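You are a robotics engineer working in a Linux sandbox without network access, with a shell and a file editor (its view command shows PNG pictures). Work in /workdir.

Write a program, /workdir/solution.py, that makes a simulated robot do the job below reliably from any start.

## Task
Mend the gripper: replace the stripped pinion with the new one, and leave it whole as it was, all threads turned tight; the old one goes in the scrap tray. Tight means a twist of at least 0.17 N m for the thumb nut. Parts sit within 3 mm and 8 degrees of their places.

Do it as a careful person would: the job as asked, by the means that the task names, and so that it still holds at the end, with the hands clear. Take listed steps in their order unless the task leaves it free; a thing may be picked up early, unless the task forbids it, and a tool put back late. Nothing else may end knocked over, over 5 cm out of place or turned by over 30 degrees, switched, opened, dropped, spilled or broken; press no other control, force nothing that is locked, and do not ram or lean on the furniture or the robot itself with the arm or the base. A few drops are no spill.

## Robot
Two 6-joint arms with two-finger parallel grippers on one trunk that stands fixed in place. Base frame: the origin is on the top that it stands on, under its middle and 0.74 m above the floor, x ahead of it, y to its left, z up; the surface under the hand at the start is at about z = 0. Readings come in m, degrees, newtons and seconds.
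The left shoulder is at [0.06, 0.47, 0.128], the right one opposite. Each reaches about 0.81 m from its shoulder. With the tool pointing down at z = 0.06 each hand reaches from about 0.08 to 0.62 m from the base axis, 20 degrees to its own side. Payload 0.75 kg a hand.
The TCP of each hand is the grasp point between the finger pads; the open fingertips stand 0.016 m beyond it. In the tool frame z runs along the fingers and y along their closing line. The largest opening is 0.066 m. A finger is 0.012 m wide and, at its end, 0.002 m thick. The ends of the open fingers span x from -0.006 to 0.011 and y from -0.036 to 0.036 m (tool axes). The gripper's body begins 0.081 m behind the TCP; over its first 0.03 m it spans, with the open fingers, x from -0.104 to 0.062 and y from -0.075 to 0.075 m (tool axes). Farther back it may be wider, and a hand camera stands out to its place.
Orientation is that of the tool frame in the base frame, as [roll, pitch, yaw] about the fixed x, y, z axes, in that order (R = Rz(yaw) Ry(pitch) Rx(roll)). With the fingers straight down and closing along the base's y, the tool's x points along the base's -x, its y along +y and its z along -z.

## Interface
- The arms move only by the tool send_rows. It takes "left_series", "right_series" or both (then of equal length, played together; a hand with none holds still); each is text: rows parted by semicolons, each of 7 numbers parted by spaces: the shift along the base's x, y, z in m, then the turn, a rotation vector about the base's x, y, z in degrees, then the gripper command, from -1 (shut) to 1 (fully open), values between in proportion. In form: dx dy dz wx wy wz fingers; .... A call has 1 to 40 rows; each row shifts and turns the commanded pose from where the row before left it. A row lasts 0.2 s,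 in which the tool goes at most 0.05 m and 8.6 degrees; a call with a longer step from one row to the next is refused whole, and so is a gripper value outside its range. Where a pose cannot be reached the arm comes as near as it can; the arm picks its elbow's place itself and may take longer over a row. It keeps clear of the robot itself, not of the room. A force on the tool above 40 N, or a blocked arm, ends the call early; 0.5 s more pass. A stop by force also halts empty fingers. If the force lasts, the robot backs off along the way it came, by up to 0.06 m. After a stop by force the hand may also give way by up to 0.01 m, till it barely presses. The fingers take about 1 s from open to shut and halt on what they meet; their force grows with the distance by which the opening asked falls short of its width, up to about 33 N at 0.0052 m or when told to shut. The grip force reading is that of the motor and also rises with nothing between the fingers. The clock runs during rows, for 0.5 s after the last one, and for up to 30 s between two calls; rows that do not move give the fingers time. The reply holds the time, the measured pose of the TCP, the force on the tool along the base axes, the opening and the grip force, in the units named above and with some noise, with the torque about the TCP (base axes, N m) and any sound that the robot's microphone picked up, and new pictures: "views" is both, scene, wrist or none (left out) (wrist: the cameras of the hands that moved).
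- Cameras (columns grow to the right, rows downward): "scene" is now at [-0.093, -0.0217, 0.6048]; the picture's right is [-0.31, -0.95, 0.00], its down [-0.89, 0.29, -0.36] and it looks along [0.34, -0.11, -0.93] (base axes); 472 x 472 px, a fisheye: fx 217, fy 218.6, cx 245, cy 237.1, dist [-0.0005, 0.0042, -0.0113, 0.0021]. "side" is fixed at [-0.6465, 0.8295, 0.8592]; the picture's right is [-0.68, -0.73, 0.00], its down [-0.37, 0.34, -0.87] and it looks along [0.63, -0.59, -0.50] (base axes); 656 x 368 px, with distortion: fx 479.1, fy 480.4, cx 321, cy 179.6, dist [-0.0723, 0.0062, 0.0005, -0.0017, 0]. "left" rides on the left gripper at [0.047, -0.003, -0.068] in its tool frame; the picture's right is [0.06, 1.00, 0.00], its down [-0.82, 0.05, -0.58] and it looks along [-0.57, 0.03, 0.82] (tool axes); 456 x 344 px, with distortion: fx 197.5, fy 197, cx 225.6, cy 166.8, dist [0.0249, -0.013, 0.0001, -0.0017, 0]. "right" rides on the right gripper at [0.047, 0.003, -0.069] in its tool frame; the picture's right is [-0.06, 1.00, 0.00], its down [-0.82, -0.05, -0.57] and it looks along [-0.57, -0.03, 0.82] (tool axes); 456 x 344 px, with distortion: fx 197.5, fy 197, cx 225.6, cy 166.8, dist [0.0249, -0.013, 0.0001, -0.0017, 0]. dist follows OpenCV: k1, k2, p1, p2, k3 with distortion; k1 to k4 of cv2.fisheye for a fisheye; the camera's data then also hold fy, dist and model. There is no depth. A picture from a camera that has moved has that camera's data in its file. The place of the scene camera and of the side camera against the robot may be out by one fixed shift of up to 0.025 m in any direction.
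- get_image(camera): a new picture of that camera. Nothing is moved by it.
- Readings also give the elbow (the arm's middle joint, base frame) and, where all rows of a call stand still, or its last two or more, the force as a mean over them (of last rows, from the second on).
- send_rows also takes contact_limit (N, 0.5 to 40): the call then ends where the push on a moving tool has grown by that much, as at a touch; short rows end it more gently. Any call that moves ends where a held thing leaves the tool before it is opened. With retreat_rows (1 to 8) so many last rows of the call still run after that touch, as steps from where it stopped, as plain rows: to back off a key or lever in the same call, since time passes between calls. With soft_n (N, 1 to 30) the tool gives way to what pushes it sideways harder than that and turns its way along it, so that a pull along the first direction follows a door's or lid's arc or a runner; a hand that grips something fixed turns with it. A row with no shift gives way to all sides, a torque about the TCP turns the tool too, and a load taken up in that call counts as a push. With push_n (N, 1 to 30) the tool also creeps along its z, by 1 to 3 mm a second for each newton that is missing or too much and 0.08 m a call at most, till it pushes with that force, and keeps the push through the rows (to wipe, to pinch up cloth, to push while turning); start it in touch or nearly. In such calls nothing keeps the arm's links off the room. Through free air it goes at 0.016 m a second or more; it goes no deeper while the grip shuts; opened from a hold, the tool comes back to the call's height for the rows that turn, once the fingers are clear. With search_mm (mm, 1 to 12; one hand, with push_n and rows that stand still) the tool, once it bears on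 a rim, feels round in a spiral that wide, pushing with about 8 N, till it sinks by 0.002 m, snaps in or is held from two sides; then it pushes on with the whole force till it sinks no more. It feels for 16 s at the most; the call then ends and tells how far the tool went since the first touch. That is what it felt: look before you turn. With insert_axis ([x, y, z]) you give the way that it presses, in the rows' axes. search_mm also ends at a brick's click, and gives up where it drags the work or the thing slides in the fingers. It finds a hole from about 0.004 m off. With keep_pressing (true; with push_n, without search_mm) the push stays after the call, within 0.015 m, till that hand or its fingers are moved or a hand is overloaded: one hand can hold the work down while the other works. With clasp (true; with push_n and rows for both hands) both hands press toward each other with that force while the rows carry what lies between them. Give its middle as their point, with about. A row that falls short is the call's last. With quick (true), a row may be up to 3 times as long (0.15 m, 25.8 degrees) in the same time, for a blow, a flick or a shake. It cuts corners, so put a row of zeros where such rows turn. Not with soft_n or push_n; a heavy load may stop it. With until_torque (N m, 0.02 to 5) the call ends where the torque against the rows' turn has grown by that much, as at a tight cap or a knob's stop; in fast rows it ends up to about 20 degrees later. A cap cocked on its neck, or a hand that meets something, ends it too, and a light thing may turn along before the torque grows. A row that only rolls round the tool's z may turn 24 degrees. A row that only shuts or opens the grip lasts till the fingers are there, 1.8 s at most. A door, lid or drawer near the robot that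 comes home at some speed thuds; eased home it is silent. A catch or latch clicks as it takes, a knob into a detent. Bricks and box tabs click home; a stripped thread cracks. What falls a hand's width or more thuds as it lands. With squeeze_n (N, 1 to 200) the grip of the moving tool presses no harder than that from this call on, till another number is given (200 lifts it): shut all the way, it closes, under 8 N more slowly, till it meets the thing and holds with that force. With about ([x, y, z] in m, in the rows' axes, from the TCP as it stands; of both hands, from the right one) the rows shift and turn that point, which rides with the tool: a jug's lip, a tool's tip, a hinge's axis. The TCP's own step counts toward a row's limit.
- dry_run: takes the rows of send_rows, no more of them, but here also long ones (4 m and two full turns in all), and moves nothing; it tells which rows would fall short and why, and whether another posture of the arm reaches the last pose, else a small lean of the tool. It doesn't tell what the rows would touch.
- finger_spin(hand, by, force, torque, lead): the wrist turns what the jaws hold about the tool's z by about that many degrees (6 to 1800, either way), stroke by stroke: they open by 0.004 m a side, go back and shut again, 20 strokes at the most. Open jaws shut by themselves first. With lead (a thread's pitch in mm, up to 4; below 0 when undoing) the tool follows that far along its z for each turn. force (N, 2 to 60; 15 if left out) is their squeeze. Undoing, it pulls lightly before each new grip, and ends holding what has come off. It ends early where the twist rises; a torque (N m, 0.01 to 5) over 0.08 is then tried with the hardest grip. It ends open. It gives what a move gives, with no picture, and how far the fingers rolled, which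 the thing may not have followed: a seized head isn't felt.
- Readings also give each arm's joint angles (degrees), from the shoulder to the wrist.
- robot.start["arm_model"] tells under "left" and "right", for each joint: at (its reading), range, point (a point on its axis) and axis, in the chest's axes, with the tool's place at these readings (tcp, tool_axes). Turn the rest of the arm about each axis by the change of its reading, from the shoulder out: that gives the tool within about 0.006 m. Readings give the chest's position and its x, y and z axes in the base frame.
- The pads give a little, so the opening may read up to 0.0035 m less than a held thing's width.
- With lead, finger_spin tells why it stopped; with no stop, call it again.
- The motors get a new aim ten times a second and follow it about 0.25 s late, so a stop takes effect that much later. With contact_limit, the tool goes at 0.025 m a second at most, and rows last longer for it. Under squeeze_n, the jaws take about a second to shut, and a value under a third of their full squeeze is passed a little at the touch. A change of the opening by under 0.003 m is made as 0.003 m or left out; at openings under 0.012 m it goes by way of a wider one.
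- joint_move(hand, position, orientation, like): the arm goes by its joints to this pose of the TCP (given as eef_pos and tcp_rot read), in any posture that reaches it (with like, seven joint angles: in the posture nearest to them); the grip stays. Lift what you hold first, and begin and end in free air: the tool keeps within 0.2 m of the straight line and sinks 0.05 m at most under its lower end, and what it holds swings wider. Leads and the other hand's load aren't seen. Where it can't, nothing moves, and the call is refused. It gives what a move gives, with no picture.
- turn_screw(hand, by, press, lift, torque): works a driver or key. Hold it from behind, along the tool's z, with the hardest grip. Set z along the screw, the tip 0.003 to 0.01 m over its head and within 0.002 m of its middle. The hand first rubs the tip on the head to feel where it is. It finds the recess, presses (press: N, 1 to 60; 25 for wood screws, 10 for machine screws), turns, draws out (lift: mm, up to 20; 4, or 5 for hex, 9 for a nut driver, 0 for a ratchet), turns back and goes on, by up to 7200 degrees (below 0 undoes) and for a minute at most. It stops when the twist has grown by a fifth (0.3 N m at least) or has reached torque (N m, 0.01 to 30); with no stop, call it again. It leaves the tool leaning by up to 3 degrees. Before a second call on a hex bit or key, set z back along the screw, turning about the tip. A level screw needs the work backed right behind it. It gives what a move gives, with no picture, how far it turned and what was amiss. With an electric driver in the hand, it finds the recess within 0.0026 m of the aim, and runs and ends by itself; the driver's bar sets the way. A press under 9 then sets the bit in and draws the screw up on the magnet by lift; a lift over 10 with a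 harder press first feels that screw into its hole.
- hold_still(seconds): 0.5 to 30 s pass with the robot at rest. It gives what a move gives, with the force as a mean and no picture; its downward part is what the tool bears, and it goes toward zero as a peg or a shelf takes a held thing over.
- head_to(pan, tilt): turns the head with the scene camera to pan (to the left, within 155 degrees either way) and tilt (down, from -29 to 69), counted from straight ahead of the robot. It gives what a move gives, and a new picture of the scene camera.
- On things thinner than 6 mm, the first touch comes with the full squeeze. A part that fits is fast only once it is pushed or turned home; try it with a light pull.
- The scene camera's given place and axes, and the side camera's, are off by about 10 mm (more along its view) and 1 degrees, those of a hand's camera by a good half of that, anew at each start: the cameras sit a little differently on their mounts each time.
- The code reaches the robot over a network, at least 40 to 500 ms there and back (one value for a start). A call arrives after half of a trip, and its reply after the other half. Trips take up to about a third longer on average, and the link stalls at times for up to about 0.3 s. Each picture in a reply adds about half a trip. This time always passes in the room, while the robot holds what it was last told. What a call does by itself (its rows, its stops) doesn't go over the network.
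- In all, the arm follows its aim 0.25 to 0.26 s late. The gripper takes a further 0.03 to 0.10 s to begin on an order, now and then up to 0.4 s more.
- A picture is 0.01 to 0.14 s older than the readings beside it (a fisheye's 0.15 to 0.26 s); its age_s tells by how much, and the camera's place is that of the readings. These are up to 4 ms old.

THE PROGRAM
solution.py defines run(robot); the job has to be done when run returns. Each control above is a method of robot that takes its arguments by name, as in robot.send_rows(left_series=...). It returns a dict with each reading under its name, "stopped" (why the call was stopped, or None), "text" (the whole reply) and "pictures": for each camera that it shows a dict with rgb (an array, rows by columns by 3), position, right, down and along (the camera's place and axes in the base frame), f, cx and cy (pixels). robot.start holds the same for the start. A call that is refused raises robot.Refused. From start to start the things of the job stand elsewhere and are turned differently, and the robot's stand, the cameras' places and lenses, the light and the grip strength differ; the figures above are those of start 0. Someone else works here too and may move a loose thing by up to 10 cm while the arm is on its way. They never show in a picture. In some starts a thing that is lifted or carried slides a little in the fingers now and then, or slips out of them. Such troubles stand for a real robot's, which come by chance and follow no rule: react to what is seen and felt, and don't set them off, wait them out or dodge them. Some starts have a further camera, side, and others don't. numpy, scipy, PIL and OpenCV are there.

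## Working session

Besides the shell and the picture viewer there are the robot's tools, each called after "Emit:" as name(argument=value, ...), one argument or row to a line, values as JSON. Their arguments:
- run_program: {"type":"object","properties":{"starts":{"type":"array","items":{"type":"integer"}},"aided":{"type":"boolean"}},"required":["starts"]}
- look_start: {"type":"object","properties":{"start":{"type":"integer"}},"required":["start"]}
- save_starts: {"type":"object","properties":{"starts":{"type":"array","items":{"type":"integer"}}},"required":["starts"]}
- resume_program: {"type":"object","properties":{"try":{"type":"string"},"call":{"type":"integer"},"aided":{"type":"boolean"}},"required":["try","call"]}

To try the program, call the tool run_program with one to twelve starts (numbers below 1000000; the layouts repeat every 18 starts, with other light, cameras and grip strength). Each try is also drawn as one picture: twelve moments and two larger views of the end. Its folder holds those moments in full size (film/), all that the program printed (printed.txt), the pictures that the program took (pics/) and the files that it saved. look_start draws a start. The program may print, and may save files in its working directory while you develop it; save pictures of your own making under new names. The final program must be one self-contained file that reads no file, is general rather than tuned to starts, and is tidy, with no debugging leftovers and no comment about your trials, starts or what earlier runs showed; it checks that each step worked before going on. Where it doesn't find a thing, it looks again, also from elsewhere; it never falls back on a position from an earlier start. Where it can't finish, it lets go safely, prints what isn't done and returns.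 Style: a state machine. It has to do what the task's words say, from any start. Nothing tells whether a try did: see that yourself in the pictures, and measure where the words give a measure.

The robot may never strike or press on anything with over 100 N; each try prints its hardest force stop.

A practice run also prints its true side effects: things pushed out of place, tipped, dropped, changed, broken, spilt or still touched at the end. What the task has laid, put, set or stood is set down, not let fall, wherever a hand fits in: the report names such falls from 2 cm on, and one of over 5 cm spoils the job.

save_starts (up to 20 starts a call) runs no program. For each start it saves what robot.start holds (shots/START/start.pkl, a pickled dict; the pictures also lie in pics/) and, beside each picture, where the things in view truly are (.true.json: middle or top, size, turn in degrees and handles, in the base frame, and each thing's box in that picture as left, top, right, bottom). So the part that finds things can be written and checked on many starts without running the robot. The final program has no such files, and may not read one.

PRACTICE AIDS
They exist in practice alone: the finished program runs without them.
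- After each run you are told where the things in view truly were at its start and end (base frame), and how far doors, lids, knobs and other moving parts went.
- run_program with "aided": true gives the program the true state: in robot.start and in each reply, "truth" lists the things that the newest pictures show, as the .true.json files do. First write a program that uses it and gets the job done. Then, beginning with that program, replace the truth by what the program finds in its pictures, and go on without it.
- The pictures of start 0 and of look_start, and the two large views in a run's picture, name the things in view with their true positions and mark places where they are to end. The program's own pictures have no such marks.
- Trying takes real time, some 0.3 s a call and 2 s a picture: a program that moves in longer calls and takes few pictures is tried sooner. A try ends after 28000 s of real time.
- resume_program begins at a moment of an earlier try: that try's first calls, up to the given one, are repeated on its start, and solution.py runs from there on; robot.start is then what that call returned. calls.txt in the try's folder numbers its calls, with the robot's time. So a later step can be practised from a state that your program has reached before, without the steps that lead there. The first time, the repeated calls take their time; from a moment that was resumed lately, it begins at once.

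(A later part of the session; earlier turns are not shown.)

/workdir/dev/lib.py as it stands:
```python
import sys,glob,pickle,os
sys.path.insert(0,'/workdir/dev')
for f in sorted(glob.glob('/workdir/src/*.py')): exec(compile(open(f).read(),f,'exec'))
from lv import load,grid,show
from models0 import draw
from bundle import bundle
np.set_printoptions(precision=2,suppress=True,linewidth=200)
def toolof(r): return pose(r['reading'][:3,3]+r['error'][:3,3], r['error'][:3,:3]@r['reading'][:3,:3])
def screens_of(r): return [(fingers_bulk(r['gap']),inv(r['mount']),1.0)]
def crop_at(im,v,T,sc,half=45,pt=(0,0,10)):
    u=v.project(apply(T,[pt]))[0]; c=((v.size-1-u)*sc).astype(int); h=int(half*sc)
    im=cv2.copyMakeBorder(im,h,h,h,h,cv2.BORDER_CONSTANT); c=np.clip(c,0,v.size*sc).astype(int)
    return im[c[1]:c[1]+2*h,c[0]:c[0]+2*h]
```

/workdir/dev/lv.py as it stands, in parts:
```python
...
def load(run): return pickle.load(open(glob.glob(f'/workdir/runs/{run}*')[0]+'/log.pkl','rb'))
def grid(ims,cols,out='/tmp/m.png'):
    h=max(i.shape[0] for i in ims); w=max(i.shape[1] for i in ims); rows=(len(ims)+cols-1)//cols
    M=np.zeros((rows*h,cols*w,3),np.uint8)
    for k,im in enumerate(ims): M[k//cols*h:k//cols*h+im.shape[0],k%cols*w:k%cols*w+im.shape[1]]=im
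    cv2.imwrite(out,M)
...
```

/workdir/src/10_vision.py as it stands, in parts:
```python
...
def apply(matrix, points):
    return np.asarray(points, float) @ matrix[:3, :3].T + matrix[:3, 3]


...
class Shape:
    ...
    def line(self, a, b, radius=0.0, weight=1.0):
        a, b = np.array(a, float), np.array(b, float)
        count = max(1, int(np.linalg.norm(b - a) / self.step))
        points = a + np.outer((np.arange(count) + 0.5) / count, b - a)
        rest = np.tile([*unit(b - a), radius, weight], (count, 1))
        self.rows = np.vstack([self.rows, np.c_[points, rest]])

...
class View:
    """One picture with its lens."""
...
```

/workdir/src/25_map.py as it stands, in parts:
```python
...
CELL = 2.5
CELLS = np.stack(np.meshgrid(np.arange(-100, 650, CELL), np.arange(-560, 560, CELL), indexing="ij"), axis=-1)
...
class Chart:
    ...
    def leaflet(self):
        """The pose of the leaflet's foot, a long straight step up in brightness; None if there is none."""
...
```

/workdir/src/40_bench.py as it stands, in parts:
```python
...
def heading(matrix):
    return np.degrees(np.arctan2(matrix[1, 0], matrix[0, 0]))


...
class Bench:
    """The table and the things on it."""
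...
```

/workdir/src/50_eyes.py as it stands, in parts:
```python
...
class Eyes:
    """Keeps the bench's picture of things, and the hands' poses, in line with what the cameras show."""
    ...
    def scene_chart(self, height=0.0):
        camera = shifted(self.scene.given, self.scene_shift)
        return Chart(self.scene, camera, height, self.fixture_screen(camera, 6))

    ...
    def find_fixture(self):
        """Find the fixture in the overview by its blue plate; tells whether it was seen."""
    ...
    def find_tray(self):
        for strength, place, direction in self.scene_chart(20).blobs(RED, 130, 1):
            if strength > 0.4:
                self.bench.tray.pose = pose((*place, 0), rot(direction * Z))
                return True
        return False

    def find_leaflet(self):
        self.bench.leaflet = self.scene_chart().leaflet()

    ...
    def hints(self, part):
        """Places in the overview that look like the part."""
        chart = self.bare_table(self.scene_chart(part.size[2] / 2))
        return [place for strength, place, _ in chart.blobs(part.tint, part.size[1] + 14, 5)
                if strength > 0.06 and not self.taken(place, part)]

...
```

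Emit:
run_program(
  starts=[7,13,0,5,9,16],
  aided=true,
)

```text
start 7: the program ran to its end; ended at 1494 s after 746 calls; force stops 0; side effects: gripper nut is still touched; picture: runs/016_start7/film.png
truly, at the start (base frame, m): new pinion middle [0.091, 0.22, 0.01], turned -128.0 degrees; bridge plate middle [0.14, 0.03, 0.11], turned -90.0 degrees; thumb nut middle [0.104, 0.03, 0.124], turned -90.0 degrees; thumb nut middle [0.176, 0.03, 0.124], turned -90.0 degrees; scrap tray top [0.119, -0.185, 0.004], turned -117.0 degrees; peg stand middle [0.16, 0.27, 0.012], turned -90.0 degrees; light switch rocker middle [0.586, -0.486, 0.453], turned to 7.0 degrees (shut -7.0, open 7.0); second light switch rocker middle [0.586, -0.513, 0.453], turned to 7.0 degrees (shut -7.0, open 7.0); leaflet middle [0.419, -0.015, 0.133], turned -77.0 degrees
truly, at the end (base frame, m): new pinion middle [0.14, 0.03, 0.084], turned -167.0 degrees; bridge plate middle [0.14, 0.03, 0.11], turned -90.0 degrees; thumb nut middle [0.269, -0.202, 0.01], turned -43.0 degrees; thumb nut middle [0.176, 0.03, 0.13], turned 126.0 degrees; stripped pinion middle [0.119, -0.186, 0.014], turned -50.0 degrees; scrap tray top [0.119, -0.184, 0.004], turned -117.0 degrees; scrap tray middle [0.119, -0.184, 0.016], turned -117.0 degrees; leaflet middle [0.419, -0.015, 0.133], turned -77.0 degrees; peg stand middle [0.16, 0.27, 0.012], turned -90.0 degrees
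truly, parts that move: light switch rocker turns from -7 (shut) to 7 (open) degrees: 7 at the start, 7 to 7 on the way, 7 at the end; second light switch rocker turns from -7 (shut) to 7 (open) degrees: 7 at the start, 7 to 7 on the way, 7 at the end
screw: the right arm was stopped: stopped in row 6 (right hand): the held thing left the tool; the commanded pose is now the measured one
left 2 looks 122 calls 746 real 912 cpu 23

start 13: the program ran to its end; ended at 1078 s after 514 calls; force stops 0; side effects: gripper pinion is still touched; picture: runs/016_start13/film.png
truly, at the start (base frame, m): new pinion middle [0.274, 0.192, 0.01], turned -156.0 degrees; bridge plate middle [0.19, -0.02, 0.11], turned -90.0 degrees; thumb nut middle [0.154, -0.02, 0.124], turned -90.0 degrees; thumb nut middle [0.226, -0.02, 0.124], turned -90.0 degrees; stripped pinion middle [0.19, -0.02, 0.084], turned -90.0 degrees; scrap tray top [0.104, -0.241, 0.004], turned -93.0 degrees; peg stand middle [0.21, 0.22, 0.012], turned -90.0 degrees; leaflet middle [0.497, -0.055, 0.133], turned -81.0 degrees; scrap tray middle [0.104, -0.241, 0.016], turned -93.0 degrees
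truly, at the end (base frame, m): new pinion middle [0.19, -0.027, 0.133], turned -114.0 degrees; brass bush middle [0.335, -0.22, 0.006], turned -59.0 degrees; bridge plate middle [0.354, -0.323, 0.004], turned -89.0 degrees; thumb nut middle [0.239, -0.254, 0.01], turned 9.0 degrees; thumb nut middle [0.253, -0.181, 0.01], turned 152.0 degrees; stripped pinion middle [0.104, -0.239, 0.014], turned -49.0 degrees; scrap tray top [0.104, -0.24, 0.004], turned -93.0 degrees; scrap tray middle [0.104, -0.24, 0.016], turned -93.0 degrees; peg stand middle [0.21, 0.22, 0.012], turned -90.0 degrees; leaflet middle [0.497, -0.055, 0.133], turned -81.0 degrees; light switch rocker middle [0.636, -0.536, 0.453], turned to 7.0 degrees (shut -7.0, open 7.0); second light switch rocker middle [0.636, -0.563, 0.453], turned to 7.0 degrees (shut -7.0, open 7.0)
truly, parts that move: light switch rocker turns from -7 (shut) to 7 (open) degrees: 7 at the start, 7 to 7 on the way, 7 at the end; second light switch rocker turns from -7 (shut) to 7 (open) degrees: 7 at the start, 7 to 7 on the way, 7 at the end
fit: the new pinion doesn't go on
left 5 looks 96 calls 514 real 699 cpu 64

start 0: the program ran to its end; ended at 1229 s after 724 calls; force stops 1, the hardest at 49 N; side effects: gripper nut is still touched; picture: runs/016_start0/film.png
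truly, at the start (base frame, m): new pinion middle [0.196, 0.231, 0.01], turned -20.0 degrees; bridge plate middle [0.14, -0.07, 0.11], turned -90.0 degrees; thumb nut middle [0.104, -0.07, 0.124], turned -90.0 degrees; thumb nut middle [0.176, -0.07, 0.124], turned -90.0 degrees; stripped pinion middle [0.14, -0.07, 0.084], turned -90.0 degrees; scrap tray top [0.082, -0.23, 0.004], turned -118.0 degrees; leaflet middle [0.431, -0.004, 0.133], turned -80.0 degrees; scrap tray middle [0.082, -0.23, 0.016], turned -118.0 degrees; light switch rocker middle [0.586, -0.586, 0.453], turned to 7.0 degrees (shut -7.0, open 7.0)
truly, at the end (base frame, m): new pinion middle [0.14, -0.07, 0.084], turned -64.0 degrees; bridge plate middle [0.141, -0.069, 0.11], turned -90.0 degrees; thumb nut middle [0.265, -0.315, 0.01], turned -179.0 degrees; thumb nut middle [0.176, -0.07, 0.13], turned 179.0 degrees; stripped pinion middle [0.072, -0.228, 0.014], turned -27.0 degrees; scrap tray top [0.082, -0.23, 0.004], turned -118.0 degrees; scrap tray middle [0.082, -0.23, 0.016], turned -118.0 degrees; leaflet middle [0.431, -0.004, 0.133], turned -80.0 degrees; peg stand middle [0.16, 0.17, 0.012], turned -90.0 degrees
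truly, parts that move: light switch rocker turns from -7 (shut) to 7 (open) degrees: 7 at the start, 7 to 7 on the way, 7 at the end; second light switch rocker turns from -7 (shut) to 7 (open) degrees: 7 at the start, 7 to 7 on the way, 7 at the end
screw: the right arm was stopped: stopped in row 3 (right hand): the force on the tool passed its limit at 49 N (the readings are from after the stop); the commanded pose is now the measured one
left 2 looks 130 calls 724 real 801 cpu 24

start 5: the program ran to its end; ended at 1627 s after 893 calls; force stops 1, the hardest at 59 N; side effects: gripper nut is still touched; picture: runs/016_start5/film.png
truly, at the start (base frame, m): new pinion middle [0.232, 0.005, 0.01], turned -78.0 degrees; bridge plate middle [0.14, 0.03, 0.11], turned -90.0 degrees; thumb nut middle [0.104, 0.03, 0.124], turned -90.0 degrees; thumb nut middle [0.176, 0.03, 0.124], turned -90.0 degrees; stripped pinion middle [0.14, 0.03, 0.084], turned -90.0 degrees; scrap tray top [0.151, -0.142, 0.004], turned -80.0 degrees; leaflet middle [0.382, -0.055, 0.133], turned -87.0 degrees; scrap tray middle [0.151, -0.142, 0.016], turned -80.0 degrees; peg stand middle [0.16, 0.27, 0.012], turned -90.0 degrees
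truly, at the end (base frame, m): new pinion middle [0.14, 0.03, 0.084], turned -90.0 degrees; bridge plate middle [0.141, 0.03, 0.11], turned -90.0 degrees; thumb nut middle [0.104, 0.03, 0.13], turned 146.0 degrees; thumb nut middle [0.176, 0.03, 0.124], turned -13.0 degrees; stripped pinion middle [0.153, -0.14, 0.014], turned -159.0 degrees; scrap tray top [0.151, -0.142, 0.004], turned -80.0 degrees; scrap tray middle [0.151, -0.142, 0.016], turned -80.0 degrees; leaflet middle [0.382, -0.055, 0.133], turned -87.0 degrees; peg stand middle [0.16, 0.27, 0.012], turned -90.0 degrees
truly, parts that move: light switch rocker turns from -7 (shut) to 7 (open) degrees: 7 at the start, 7 to 7 on the way, 7 at the end; second light switch rocker turns from -7 (shut) to 7 (open) degrees: 7 at the start, 7 to 7 on the way, 7 at the end
screw: the right arm was stopped: stopped in row 9 (right hand): the force on the tool passed its limit at 59 N (the readings are from after the stop); the commanded pose is now the measured one
left 1 looks 142 calls 893 real 1089 cpu 32

start 9: the program ran to its end; ended at 48 s after 25 calls; force stops 1, the hardest at 92 N; side effects: none; picture: runs/016_start9/film.png
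truly, at the start (base frame, m): new pinion middle [0.231, 0.185, 0.016], turned -162.0 degrees; bridge plate middle [0.14, 0.03, 0.11], turned -90.0 degrees; thumb nut middle [0.104, 0.03, 0.124], turned -90.0 degrees; thumb nut middle [0.176, 0.03, 0.124], turned -90.0 degrees; scrap tray top [0.22, -0.175, 0.004], turned -94.0 degrees; leaflet middle [0.404, 0.12, 0.133], turned -92.0 degrees; peg stand middle [0.229, 0.238, 0.012], turned -114.0 degrees; scrap tray middle [0.22, -0.175, 0.016], turned -94.0 degrees
truly, at the end (base frame, m): new pinion middle [0.231, 0.185, 0.016], turned -162.0 degrees; bridge plate middle [0.14, 0.03, 0.11], turned -90.0 degrees; thumb nut middle [0.104, 0.03, 0.124], turned -90.0 degrees; thumb nut middle [0.176, 0.03, 0.124], turned -90.0 degrees; scrap tray top [0.22, -0.175, 0.004], turned -94.0 degrees; leaflet middle [0.404, 0.12, 0.133], turned -92.0 degrees; scrap tray middle [0.22, -0.175, 0.016], turned -94.0 degrees; light switch rocker middle [0.586, -0.486, 0.453], turned to 7.0 degrees (shut -7.0, open 7.0); second light switch rocker middle [0.586, -0.513, 0.453], turned to 7.0 degrees (shut -7.0, open 7.0); peg stand middle [0.229, 0.238, 0.012], turned -114.0 degrees
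truly, parts that move: light switch rocker turns from -7 (shut) to 7 (open) degrees: 7 at the start, 7 to 7 on the way, 7 at the end; second light switch rocker turns from -7 (shut) to 7 (open) degrees: 7 at the start, 7 to 7 on the way, 7 at the end
register: the left arm was stopped: stopped in row 6 (left hand): the force on the tool passed its limit at 92 N (the readings are from after the stop); the commanded pose is now the measured one
left 10 looks 4 calls 25 real 27 cpu 4

start 16: the program ran to its end; ended at 99 s after 53 calls; force stops 1, the hardest at 43 N; side effects: none; picture: runs/016_start16/film.png
truly, at the start (base frame, m): new pinion middle [0.314, 0.184, 0.01], turned -168.0 degrees; bridge plate middle [0.19, -0.02, 0.11], turned -90.0 degrees; thumb nut middle [0.154, -0.02, 0.124], turned -90.0 degrees; thumb nut middle [0.226, -0.02, 0.124], turned -90.0 degrees; stripped pinion middle [0.19, -0.02, 0.084], turned -90.0 degrees; scrap tray top [0.175, -0.232, 0.004], turned -98.0 degrees; leaflet middle [0.409, -0.104, 0.133], turned -85.0 degrees; peg stand middle [0.21, 0.22, 0.012], turned -90.0 degrees; scrap tray middle [0.175, -0.232, 0.016], turned -98.0 degrees
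truly, at the end (base frame, m): new pinion middle [0.314, 0.184, 0.01], turned -168.0 degrees; bridge plate middle [0.19, -0.02, 0.11], turned -90.0 degrees; thumb nut middle [0.154, -0.02, 0.124], turned -90.0 degrees; thumb nut middle [0.226, -0.02, 0.124], turned -90.0 degrees; scrap tray top [0.175, -0.232, 0.004], turned -98.0 degrees; leaflet middle [0.503, -0.116, 0.133], turned -87.0 degrees; scrap tray middle [0.175, -0.232, 0.016], turned -98.0 degrees; peg stand middle [0.21, 0.22, 0.012], turned -90.0 degrees; light switch rocker middle [0.636, -0.536, 0.453], turned to 7.0 degrees (shut -7.0, open 7.0); second light switch rocker middle [0.636, -0.563, 0.453], turned to 7.0 degrees (shut -7.0, open 7.0)
truly, parts that move: light switch rocker turns from -7 (shut) to 7 (open) degrees: 7 at the start, 7 to 7 on the way, 7 at the end; second light switch rocker turns from -7 (shut) to 7 (open) degrees: 7 at the start, 7 to 7 on the way, 7 at the end
register: the left arm was stopped: stopped in row 6 (left hand): the force on the tool passed its limit at 43 N (the readings are from after the stop); the commanded pose is now the measured one
left 10 looks 8 calls 53 real 72 cpu 22
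```

```bash
cd /workdir && export OPENBLAS_NUM_THREADS=1 && tail -14 runs/016_start9/log.txt | cut -c1-190; echo; sed -n '/STATE 1/,$p' runs/016_start16/log.txt | grep -v truth | cut -c1-170; python3 dev/ov.py 016_start16 3 1 0 2:8
```

```text
    t 28.7 r p [ 182.4 -175.1  240.3] r [-0.1  0.2  0.2] gap 66.1 gf 0.1 F [-2.0, -4.9, -6.1] tw 0.06 q5 67.1 
    t 31.1 r p [155.2 -72.8 224.6] r [-0.2 -0.1  0.8] gap 66.1 gf 0.0 F [-3.3, -11.6, -8.2] tw -0.04 q5 75.8 
    t 33.3 r p [128.2  29.2 212.4] r [0.1 0.  0.4] gap 66.1 gf 0.0 F [-2.6, -23.9, -11.5] tw -0.06 q5 81.7 
  look 3 right t 33.3
    truth [('new pinio', [231, 185, 16], -162.0, 29), ('bridge pl', [140, 30, 110], -90.0, 0), ('thumb nut', [104, 30, 124], -90.0, 0), ('thumb nut', [176, 30, 124], -90.0, 0)]
    track  True [((0.76), 1347)] 1 err [8.49 2.45 1.49] [ 1.68  0.85 -0.33] 0.2s
    t 36.9 r p [161.1 -91.9 231. ] r [1.7 0.3 0.1] gap 66.1 gf 0.0 F [1.3, 4.4, 0.7] tw 0.07 q5 74.8 
    t 39.1 r p [ 191.6 -216.7  252.1] r [1.3 0.3 0.1] gap 66.1 gf 0.1 F [2.8, 7.1, 6.7] tw -0.06 q5 62.5 
    t 41.5 r p [ 224.6 -339.9  268. ] r [ 0.6 -0.3  0.1] gap 66.1 gf 0.1 F [2.2, 0.4, 2.3] tw 0.00 q5 39.1 
    t 43.5 r p [ 249.1 -430.3  279. ] r [-0.   0.2  0.3] gap 66.1 gf 0.1 F [-2.3, -2.0, -6.4] tw 0.02 q5 12.7 
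    t 46.0 l p [383.6 441.2 247.4] r [0.  0.9 0. ] gap 66.1 gf 0.1 F [-10.4, -0.1, -9.9] tw 0.04 q5 5.0 
    t 48.0 l p [482.4 447.9 234.1] r [0.1 1.4 0.3] gap 66.1 gf 0.2 F [6.2, -1.5, 10.2] tw 0.01 q5 3.3 stopped in row 6 (left hand): the force on the tool passed its limit at 92 N (the readin
      TEXT stops so far: 1, the hardest at 92 N
TROUBLE register Trouble('the left arm was stopped: stopped in row 6 (left hand): the force on the tool passed its limit at 92 N (the readings are from after the stop); the commanded pose is

STATE 1 register far thumb nut loose t 17.0 calls 15
    t 22.0 r p [ 226.6 -326.5  258.3] r [-0.9  0.5  0. ] gap 66.1 gf 0.1 F [0.0, 0.0, -1.9] tw -0.03 q5 40.8 
    t 24.0 r p [ 202.5 -223.3  246. ] r [-0.1 -0.3  0.3] gap 66.1 gf 0.1 F [-2.1, -3.7, -4.5] tw -0.01 q5 59.8 
    t 25.9 r p [ 179.2 -117.6  226.3] r [-0.6 -0.   0.8] gap 66.1 gf 0.0 F [-1.5, -3.8, -4.4] tw 0.03 q5 70.5 
    t 28.0 r p [157.1 -15.6 209. ] r [-0.   0.2  0.8] gap 66.1 gf 0.0 F [-2.1, -10.1, -6.1] tw 0.00 q5 77.0 
  look 3 right t 28.0
    track  True [((0.76), 1307), ((0.23), 384), ((0.12), 206)] 3 err [-21.75  15.04  -0.42] [ 4.05  1.93 -1.38] 0.7s
    t 31.3 r p [248.6 -73.  206.1] r [2.8 1.2 0. ] gap 66.1 gf 0.0 F [7.0, 16.3, 6.4] tw 0.01 q5 63.6 
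    t 33.3 r p [ 339.3 -132.7  207.9] r [ 0.9  0.7 -0.1] gap 66.1 gf 0.1 F [0.4, -0.2, -0.9] tw 0.01 q5 50.3 
    t 35.0 r p [ 407.5 -174.7  204.7] r [ 0.1 -0.  -0.2] gap 66.1 gf 0.1 F [0.7, 0.8, 0.7] tw 0.02 q5 40.8 
    t 36.9 r p [ 407.9 -174.7  179.2] r [ 0.1 -0.1  0. ] gap 66.1 gf 0.0 F [-2.3, -1.0, -3.4] tw -0.01 q5 40.9 
    t 38.2 r p [ 407.9 -174.7  179.3] r [ 0.1 -0.1  0. ] gap 66.1 gf 0.0 F [-1.6, -1.3, -1.7] tw 0.03 q5 40.9 
  look 4 right t 38.2
    spot new pinion False [((0.23), 106), ((0.23), 107), ((0.23), 103)] 108 4.7s
    t 44.8 r p [ 408.4 -175.2  206.5] r [-0.  -0.2  0.2] gap 66.1 gf 0.0 F [-10.9, -9.6, -8.9] tw -0.00 q5 40.3 
    t 47.2 r p [481.5 -74.8 214.6] r [ 11.7 -12.3  -0.4] gap 66.1 gf 0.0 F [10.0, 9.3, 12.9] tw -0.01 q5 42.4 
    t 49.1 r p [485.3 -74.8 170.7] r [ 7.4 -8.2  0.4] gap 66.1 gf 0.1 F [1.5, 2.7, 3.5] tw -0.02 q5 41.4 
    t 50.3 r p [485.2 -74.8 170.4] r [ 7.4 -8.1  0.5] gap 66.1 gf 0.0 F [7.2, 8.4, 7.2] tw -0.01 q5 41.4 
  look 5 right t 50.3
    spot new pinion False [((0.32), 76), ((0.25), 63), ((0.24), 99)] 108 4.6s
    t 57.0 r p [486.5 -75.1 198.5] r [ 11.1 -11.9   0.3] gap 66.1 gf 0.2 F [16.6, 16.6, 7.5] tw -0.01 q5 41.4 
    t 59.0 r p [401.7 -32.6 199.1] r [ 7.2 -7.1  0.3] gap 66.1 gf 0.1 F [8.2, 10.2, 1.5] tw -0.01 q5 50.8 
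    t 60.9 r p [316.4   7.7 212.4] r [ 7.6 -3.9 -0.1] gap 66.1 gf 0.0 F [4.2, 6.9, 4.9] tw 0.02 q5 60.6 
    t 62.9 r p [318.   10.5 180.1] r [ 3.5 -2.1  0.1] gap 66.1 gf 0.1 F [4.6, 11.3, 6.4] tw -0.01 q5 60.6 
    t 64.1 r p [318.   10.6 179.9] r [ 3.6 -2.1  0.1] gap 66.1 gf 0.1 F [4.1, 9.8, 6.4] tw 0.01 q5 60.6 
  look 6 right t 64.1
    track  False [((0.64), 45), ((0.57), 49)] 2 err [ 0.    0.   -0.42] [ 4.05  1.93 -1.38] 0.1s
    spot new pinion False [((0.23), 111), ((0.21), 94), ((0.21), 114)] 81 3.4s
    t 69.4 r p [318.8  12.  200.7] r [ 6.8 -3.7  0. ] gap 66.1 gf 0.0 F [-2.7, -7.0, -7.3] tw -0.01 q5 60.6 
    t 71.3 r p [362.9 -84.4 205.1] r [ 5.2 -2.9 -0.1] gap 66.1 gf 0.1 F [-1.9, -1.6, -4.7] tw -0.02 q5 51.5 
    t 73.3 r p [ 410.8 -184.3  203.8] r [ 3.2 -2.1  0.2] gap 66.1 gf 0.1 F [8.5, 7.4, 3.0] tw 0.01 q5 38.9 
    t 75.3 r p [ 453.9 -280.9  205.3] r [ 1.5 -0.7  0. ] gap 66.1 gf 0.0 F [7.5, 3.6, 1.6] tw 0.02 q5 25.8 
    t 77.1 r p [ 487.9 -352.5  203.9] r [-0.1  0.2  0.1] gap 66.1 gf 0.1 F [-2.2, -0.5, -1.2] tw -0.02 q5 15.9 
    t 78.8 r p [ 488.7 -352.2  182.1] r [ 0.3 -0.3 -0.4] gap 66.1 gf 0.0 F [6.0, 1.8, 3.3] tw 0.02 q5 16.5 
    t 80.0 r p [ 488.6 -352.2  180.8] r [ 0.3 -0.3 -0.4] gap 66.1 gf 0.0 F [11.3, 4.0, 5.2] tw 0.00 q5 16.5 
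  look 7 right t 80.0
    spot new pinion False [((0.29), 134), ((0.26), 120), ((0.24), 129)] 108 4.4s
    t 86.3 r p [ 487.9 -352.4  202.2] r [0.2 0.2 0.1] gap 66.1 gf 0.0 F [-5.6, -1.0, -7.7] tw 0.05 q5 15.8 
    t 88.0 r p [ 408.2 -379.6  230.7] r [ 0.1 -0.7 -0.1] gap 66.1 gf 0.1 F [3.3, 2.3, 0.7] tw 0.02 q5 15.8 
    t 89.8 r p [ 329.2 -404.6  256.5] r [ 0.2 -0.  -0.1] gap 66.1 gf 0.1 F [5.5, 0.3, 3.5] tw 0.00 q5 15.1 
    t 91.6 r p [ 249.2 -429.7  282. ] r [ 0.1 -0.8 -0. ] gap 66.1 gf 0.1 F [1.2, -1.1, 0.7] tw 0.03 q5 14.3 
    t 93.8 l p [350.5 340.9 252.6] r [ 0.4  0.8 -0. ] gap 66.1 gf 0.1 F [-6.0, 3.0, -7.9] tw -0.02 q5 23.8 
    t 95.7 l p [428.1 270.4 239.4] r [-0.1  0.2  0. ] gap 66.1 gf 0.0 F [-10.9, 6.0, -7.4] tw -0.02 q5 28.4 
    t 97.7 l p [509.5 200.1 219.7] r [-0.8 -1.7 -0.1] gap 66.1 gf 0.0 F [-17.0, 10.3, -11.2] tw 0.04 q5 30.9 
    t 99.5 l p [566.2 140.  204. ] r [-12.8 -17.4   3.6] gap 66.1 gf 0.1 F [-0.6, -0.6, -1.7] tw 0.03 q5 36.6 stopped in row 6 (left hand): the force on the tool passed i
      TEXT stops so far: 1, the hardest at 43 N
TROUBLE register Trouble('the left arm was stopped: stopped in row 6 (left hand): the force on the tool passed its limit at 43 N (the readings are from after the stop); t
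```

View /tmp/m.png

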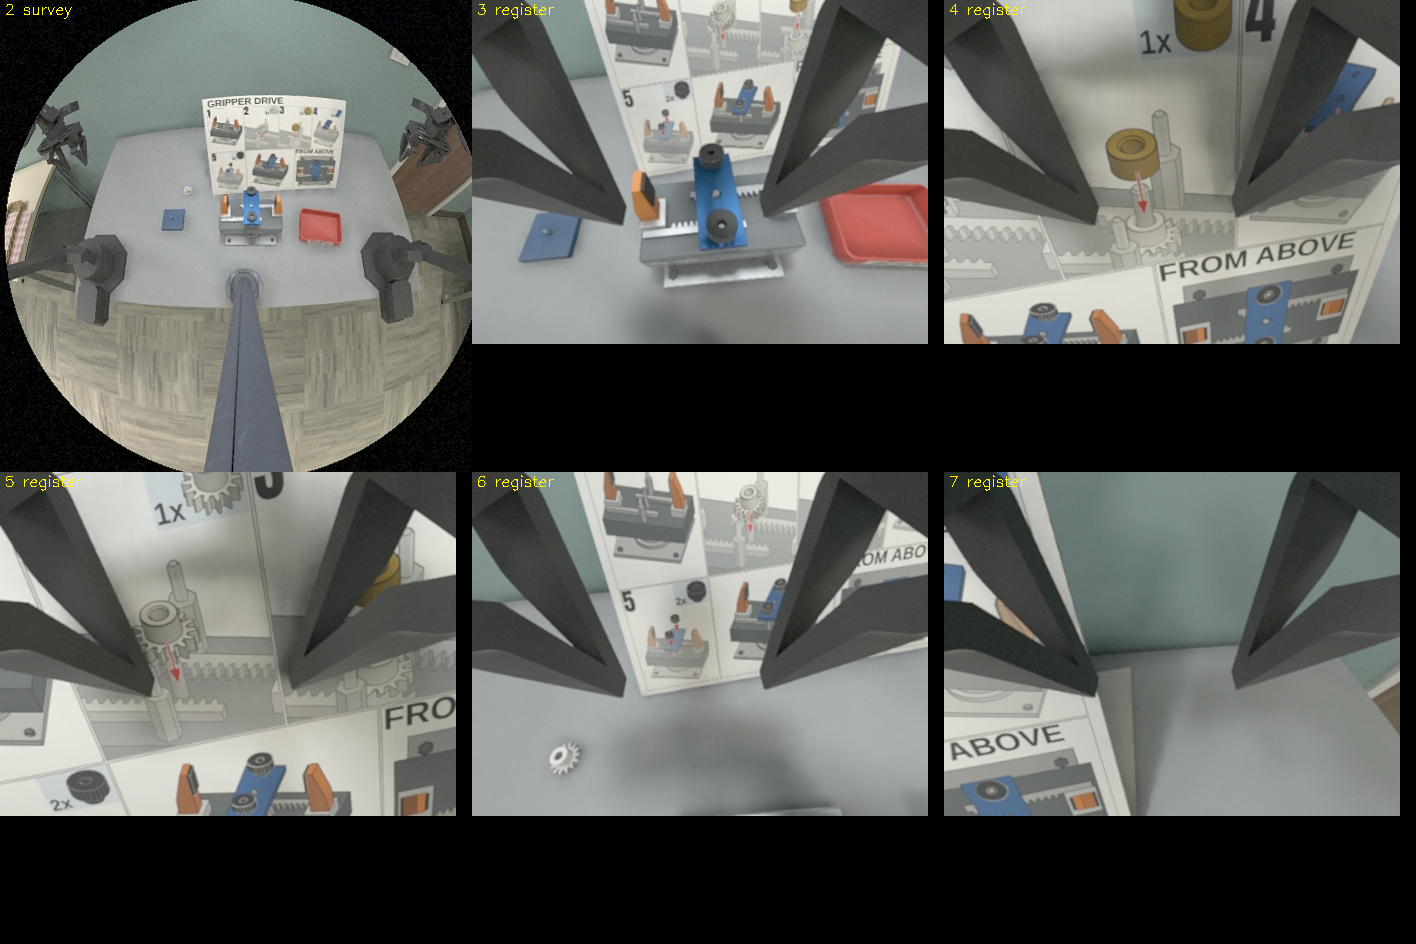

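View /workdir/runs/016_start9/film.png

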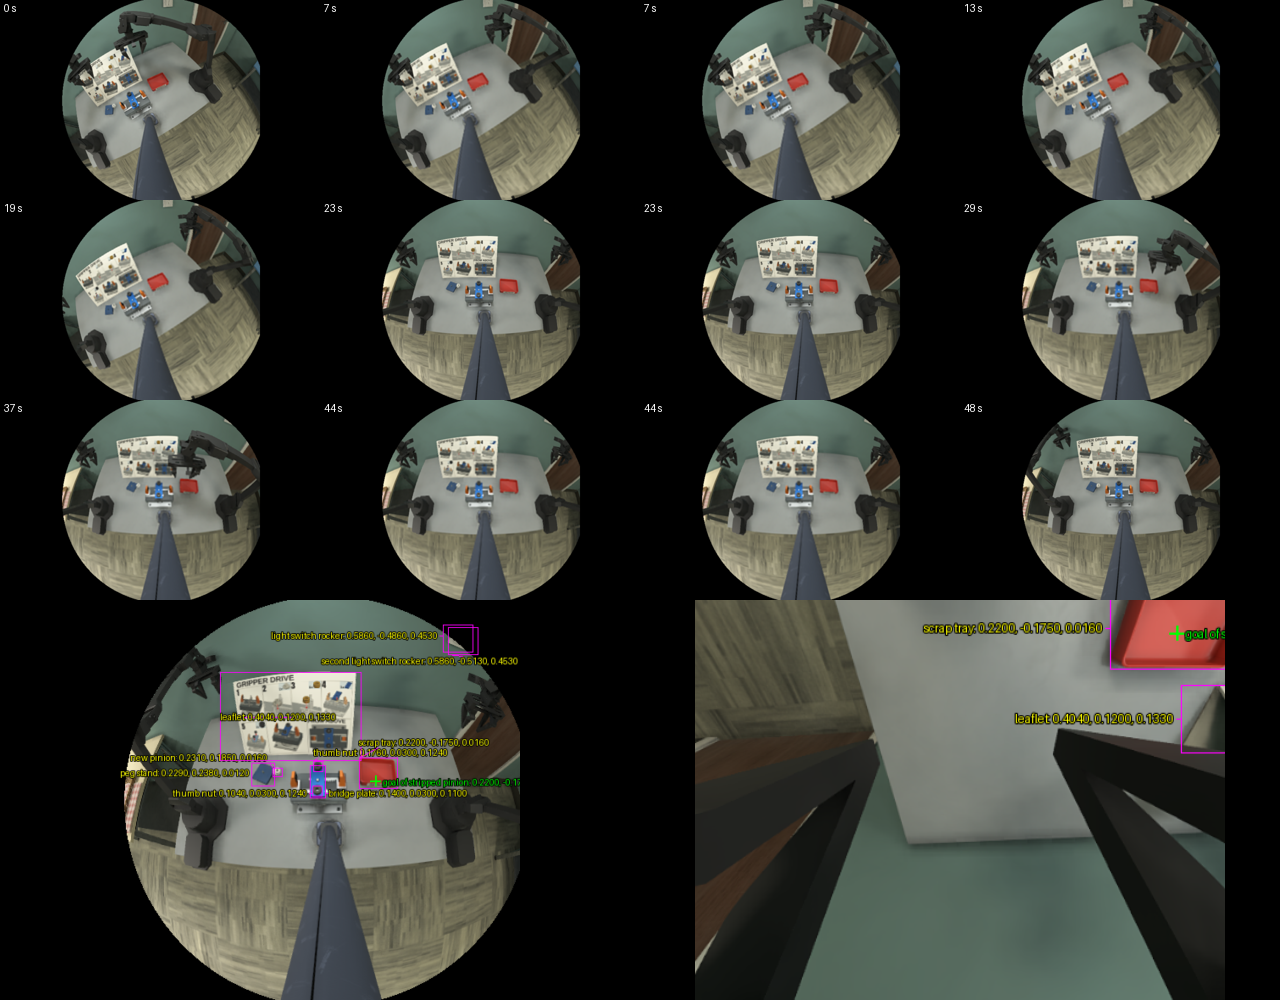

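```bash
cd /workdir && export OPENBLAS_NUM_THREADS=1 && cat > /tmp/a.py <<'E'
exec(open('/workdir/dev/lib.py').read())
ims=[]
for run in ('016_start16','016_start9','016_start7','016_start13','016_start0','016_start5'):
    L=load(run); B=Bench(); E=Eyes(None,B); E.scene=View(L[2]['picture']); E.find_fixture(); E.find_leaflet(); E.find_tray()
    print(run,B.fixture[:2,3],E.scene_shift,'leaf',B.leaflet[:2,3],heading(B.leaflet),[h.round() for h in E.hints(B.new)])
    C=E.scene_chart(); im=np.clip(np.exp(C.tone)*120,0,255).astype(np.uint8)[...,::-1].copy(); im[~C.seen]//=3
    P=lambda p:tuple(((p[:2]-CELLS[0,0])/CELL).astype(int)[::-1])
    cv2.line(im,P(apply(B.leaflet,210*Y)),P(apply(B.leaflet,-210*Y)),(0,0,255),2)
    ims.append(im[::-1,::-1])
grid(ims,3)
E
python3 /tmp/a.py; python3 - <<'E'
import json,glob
for st in range(18):
    for f in glob.glob(f'/workdir/shots/{st}/pics/*.true.json')+glob.glob(f'/workdir/shots/{st+18}/pics/*.true.json'):
        r=[t['centre'][:2] for t in json.load(open(f))['things'] if t['name']=='light switch rocker']
        if r: print(st,r[0],end='; '); break
E
```

```text
016_start16 [180.82 -14.91] [ -0.    -0.   -10.94] leaf [147.08 558.54] -1.5000000000000002 [array([ 381., -160.]), array([640.,  58.]), array([458., -57.]), array([ 462., -339.]), array([545., 141.])]
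016_start9 [152.82  29.48] [ -0.    -0.   -31.92] leaf [325.76 123.71] -1.5000000000000002 [array([618., 459.]), array([247., 188.]), array([607., 455.]), array([ -8., 552.]), array([564., 437.])]
016_start7 [151.7   42.89] [-0.   -0.   -8.18] leaf [338.5  -18.18] 13.500000000000002 [array([ 398., -548.]), array([102., 233.]), array([ 397., -546.]), array([ 74., -11.]), array([ 149., -176.])]
016_start13 [178.15 -14.39] [ -0.    -0.   -17.82] leaf [392.   -67.53] 9.0 [array([265., 199.]), array([  70., -332.]), array([ 126., -128.]), array([83., 10.])]
016_start0 [127.17 -53.29] [ -0.    -0.   -27.14] leaf [320.61   0.83] 10.499999999999998 [array([181., 252.]), array([ 41., -12.]), array([  83., -220.]), array([  60., -320.]), array([ -22., -228.])]
016_start5 [150.4   45.89] [-0.   -0.   -3.19] leaf [303.73 -46.76] 1.5000000000000002 [array([251.,  14.]), array([ 387., -555.]), array([290., 114.]), array([114., -56.]), array([72., -9.])]
0 [0.586, -0.586]; 3 [0.636, -0.536]; 7 [0.586, -0.486]; 10 [0.586, -0.586]; 15 [0.586, -0.586]; 
```

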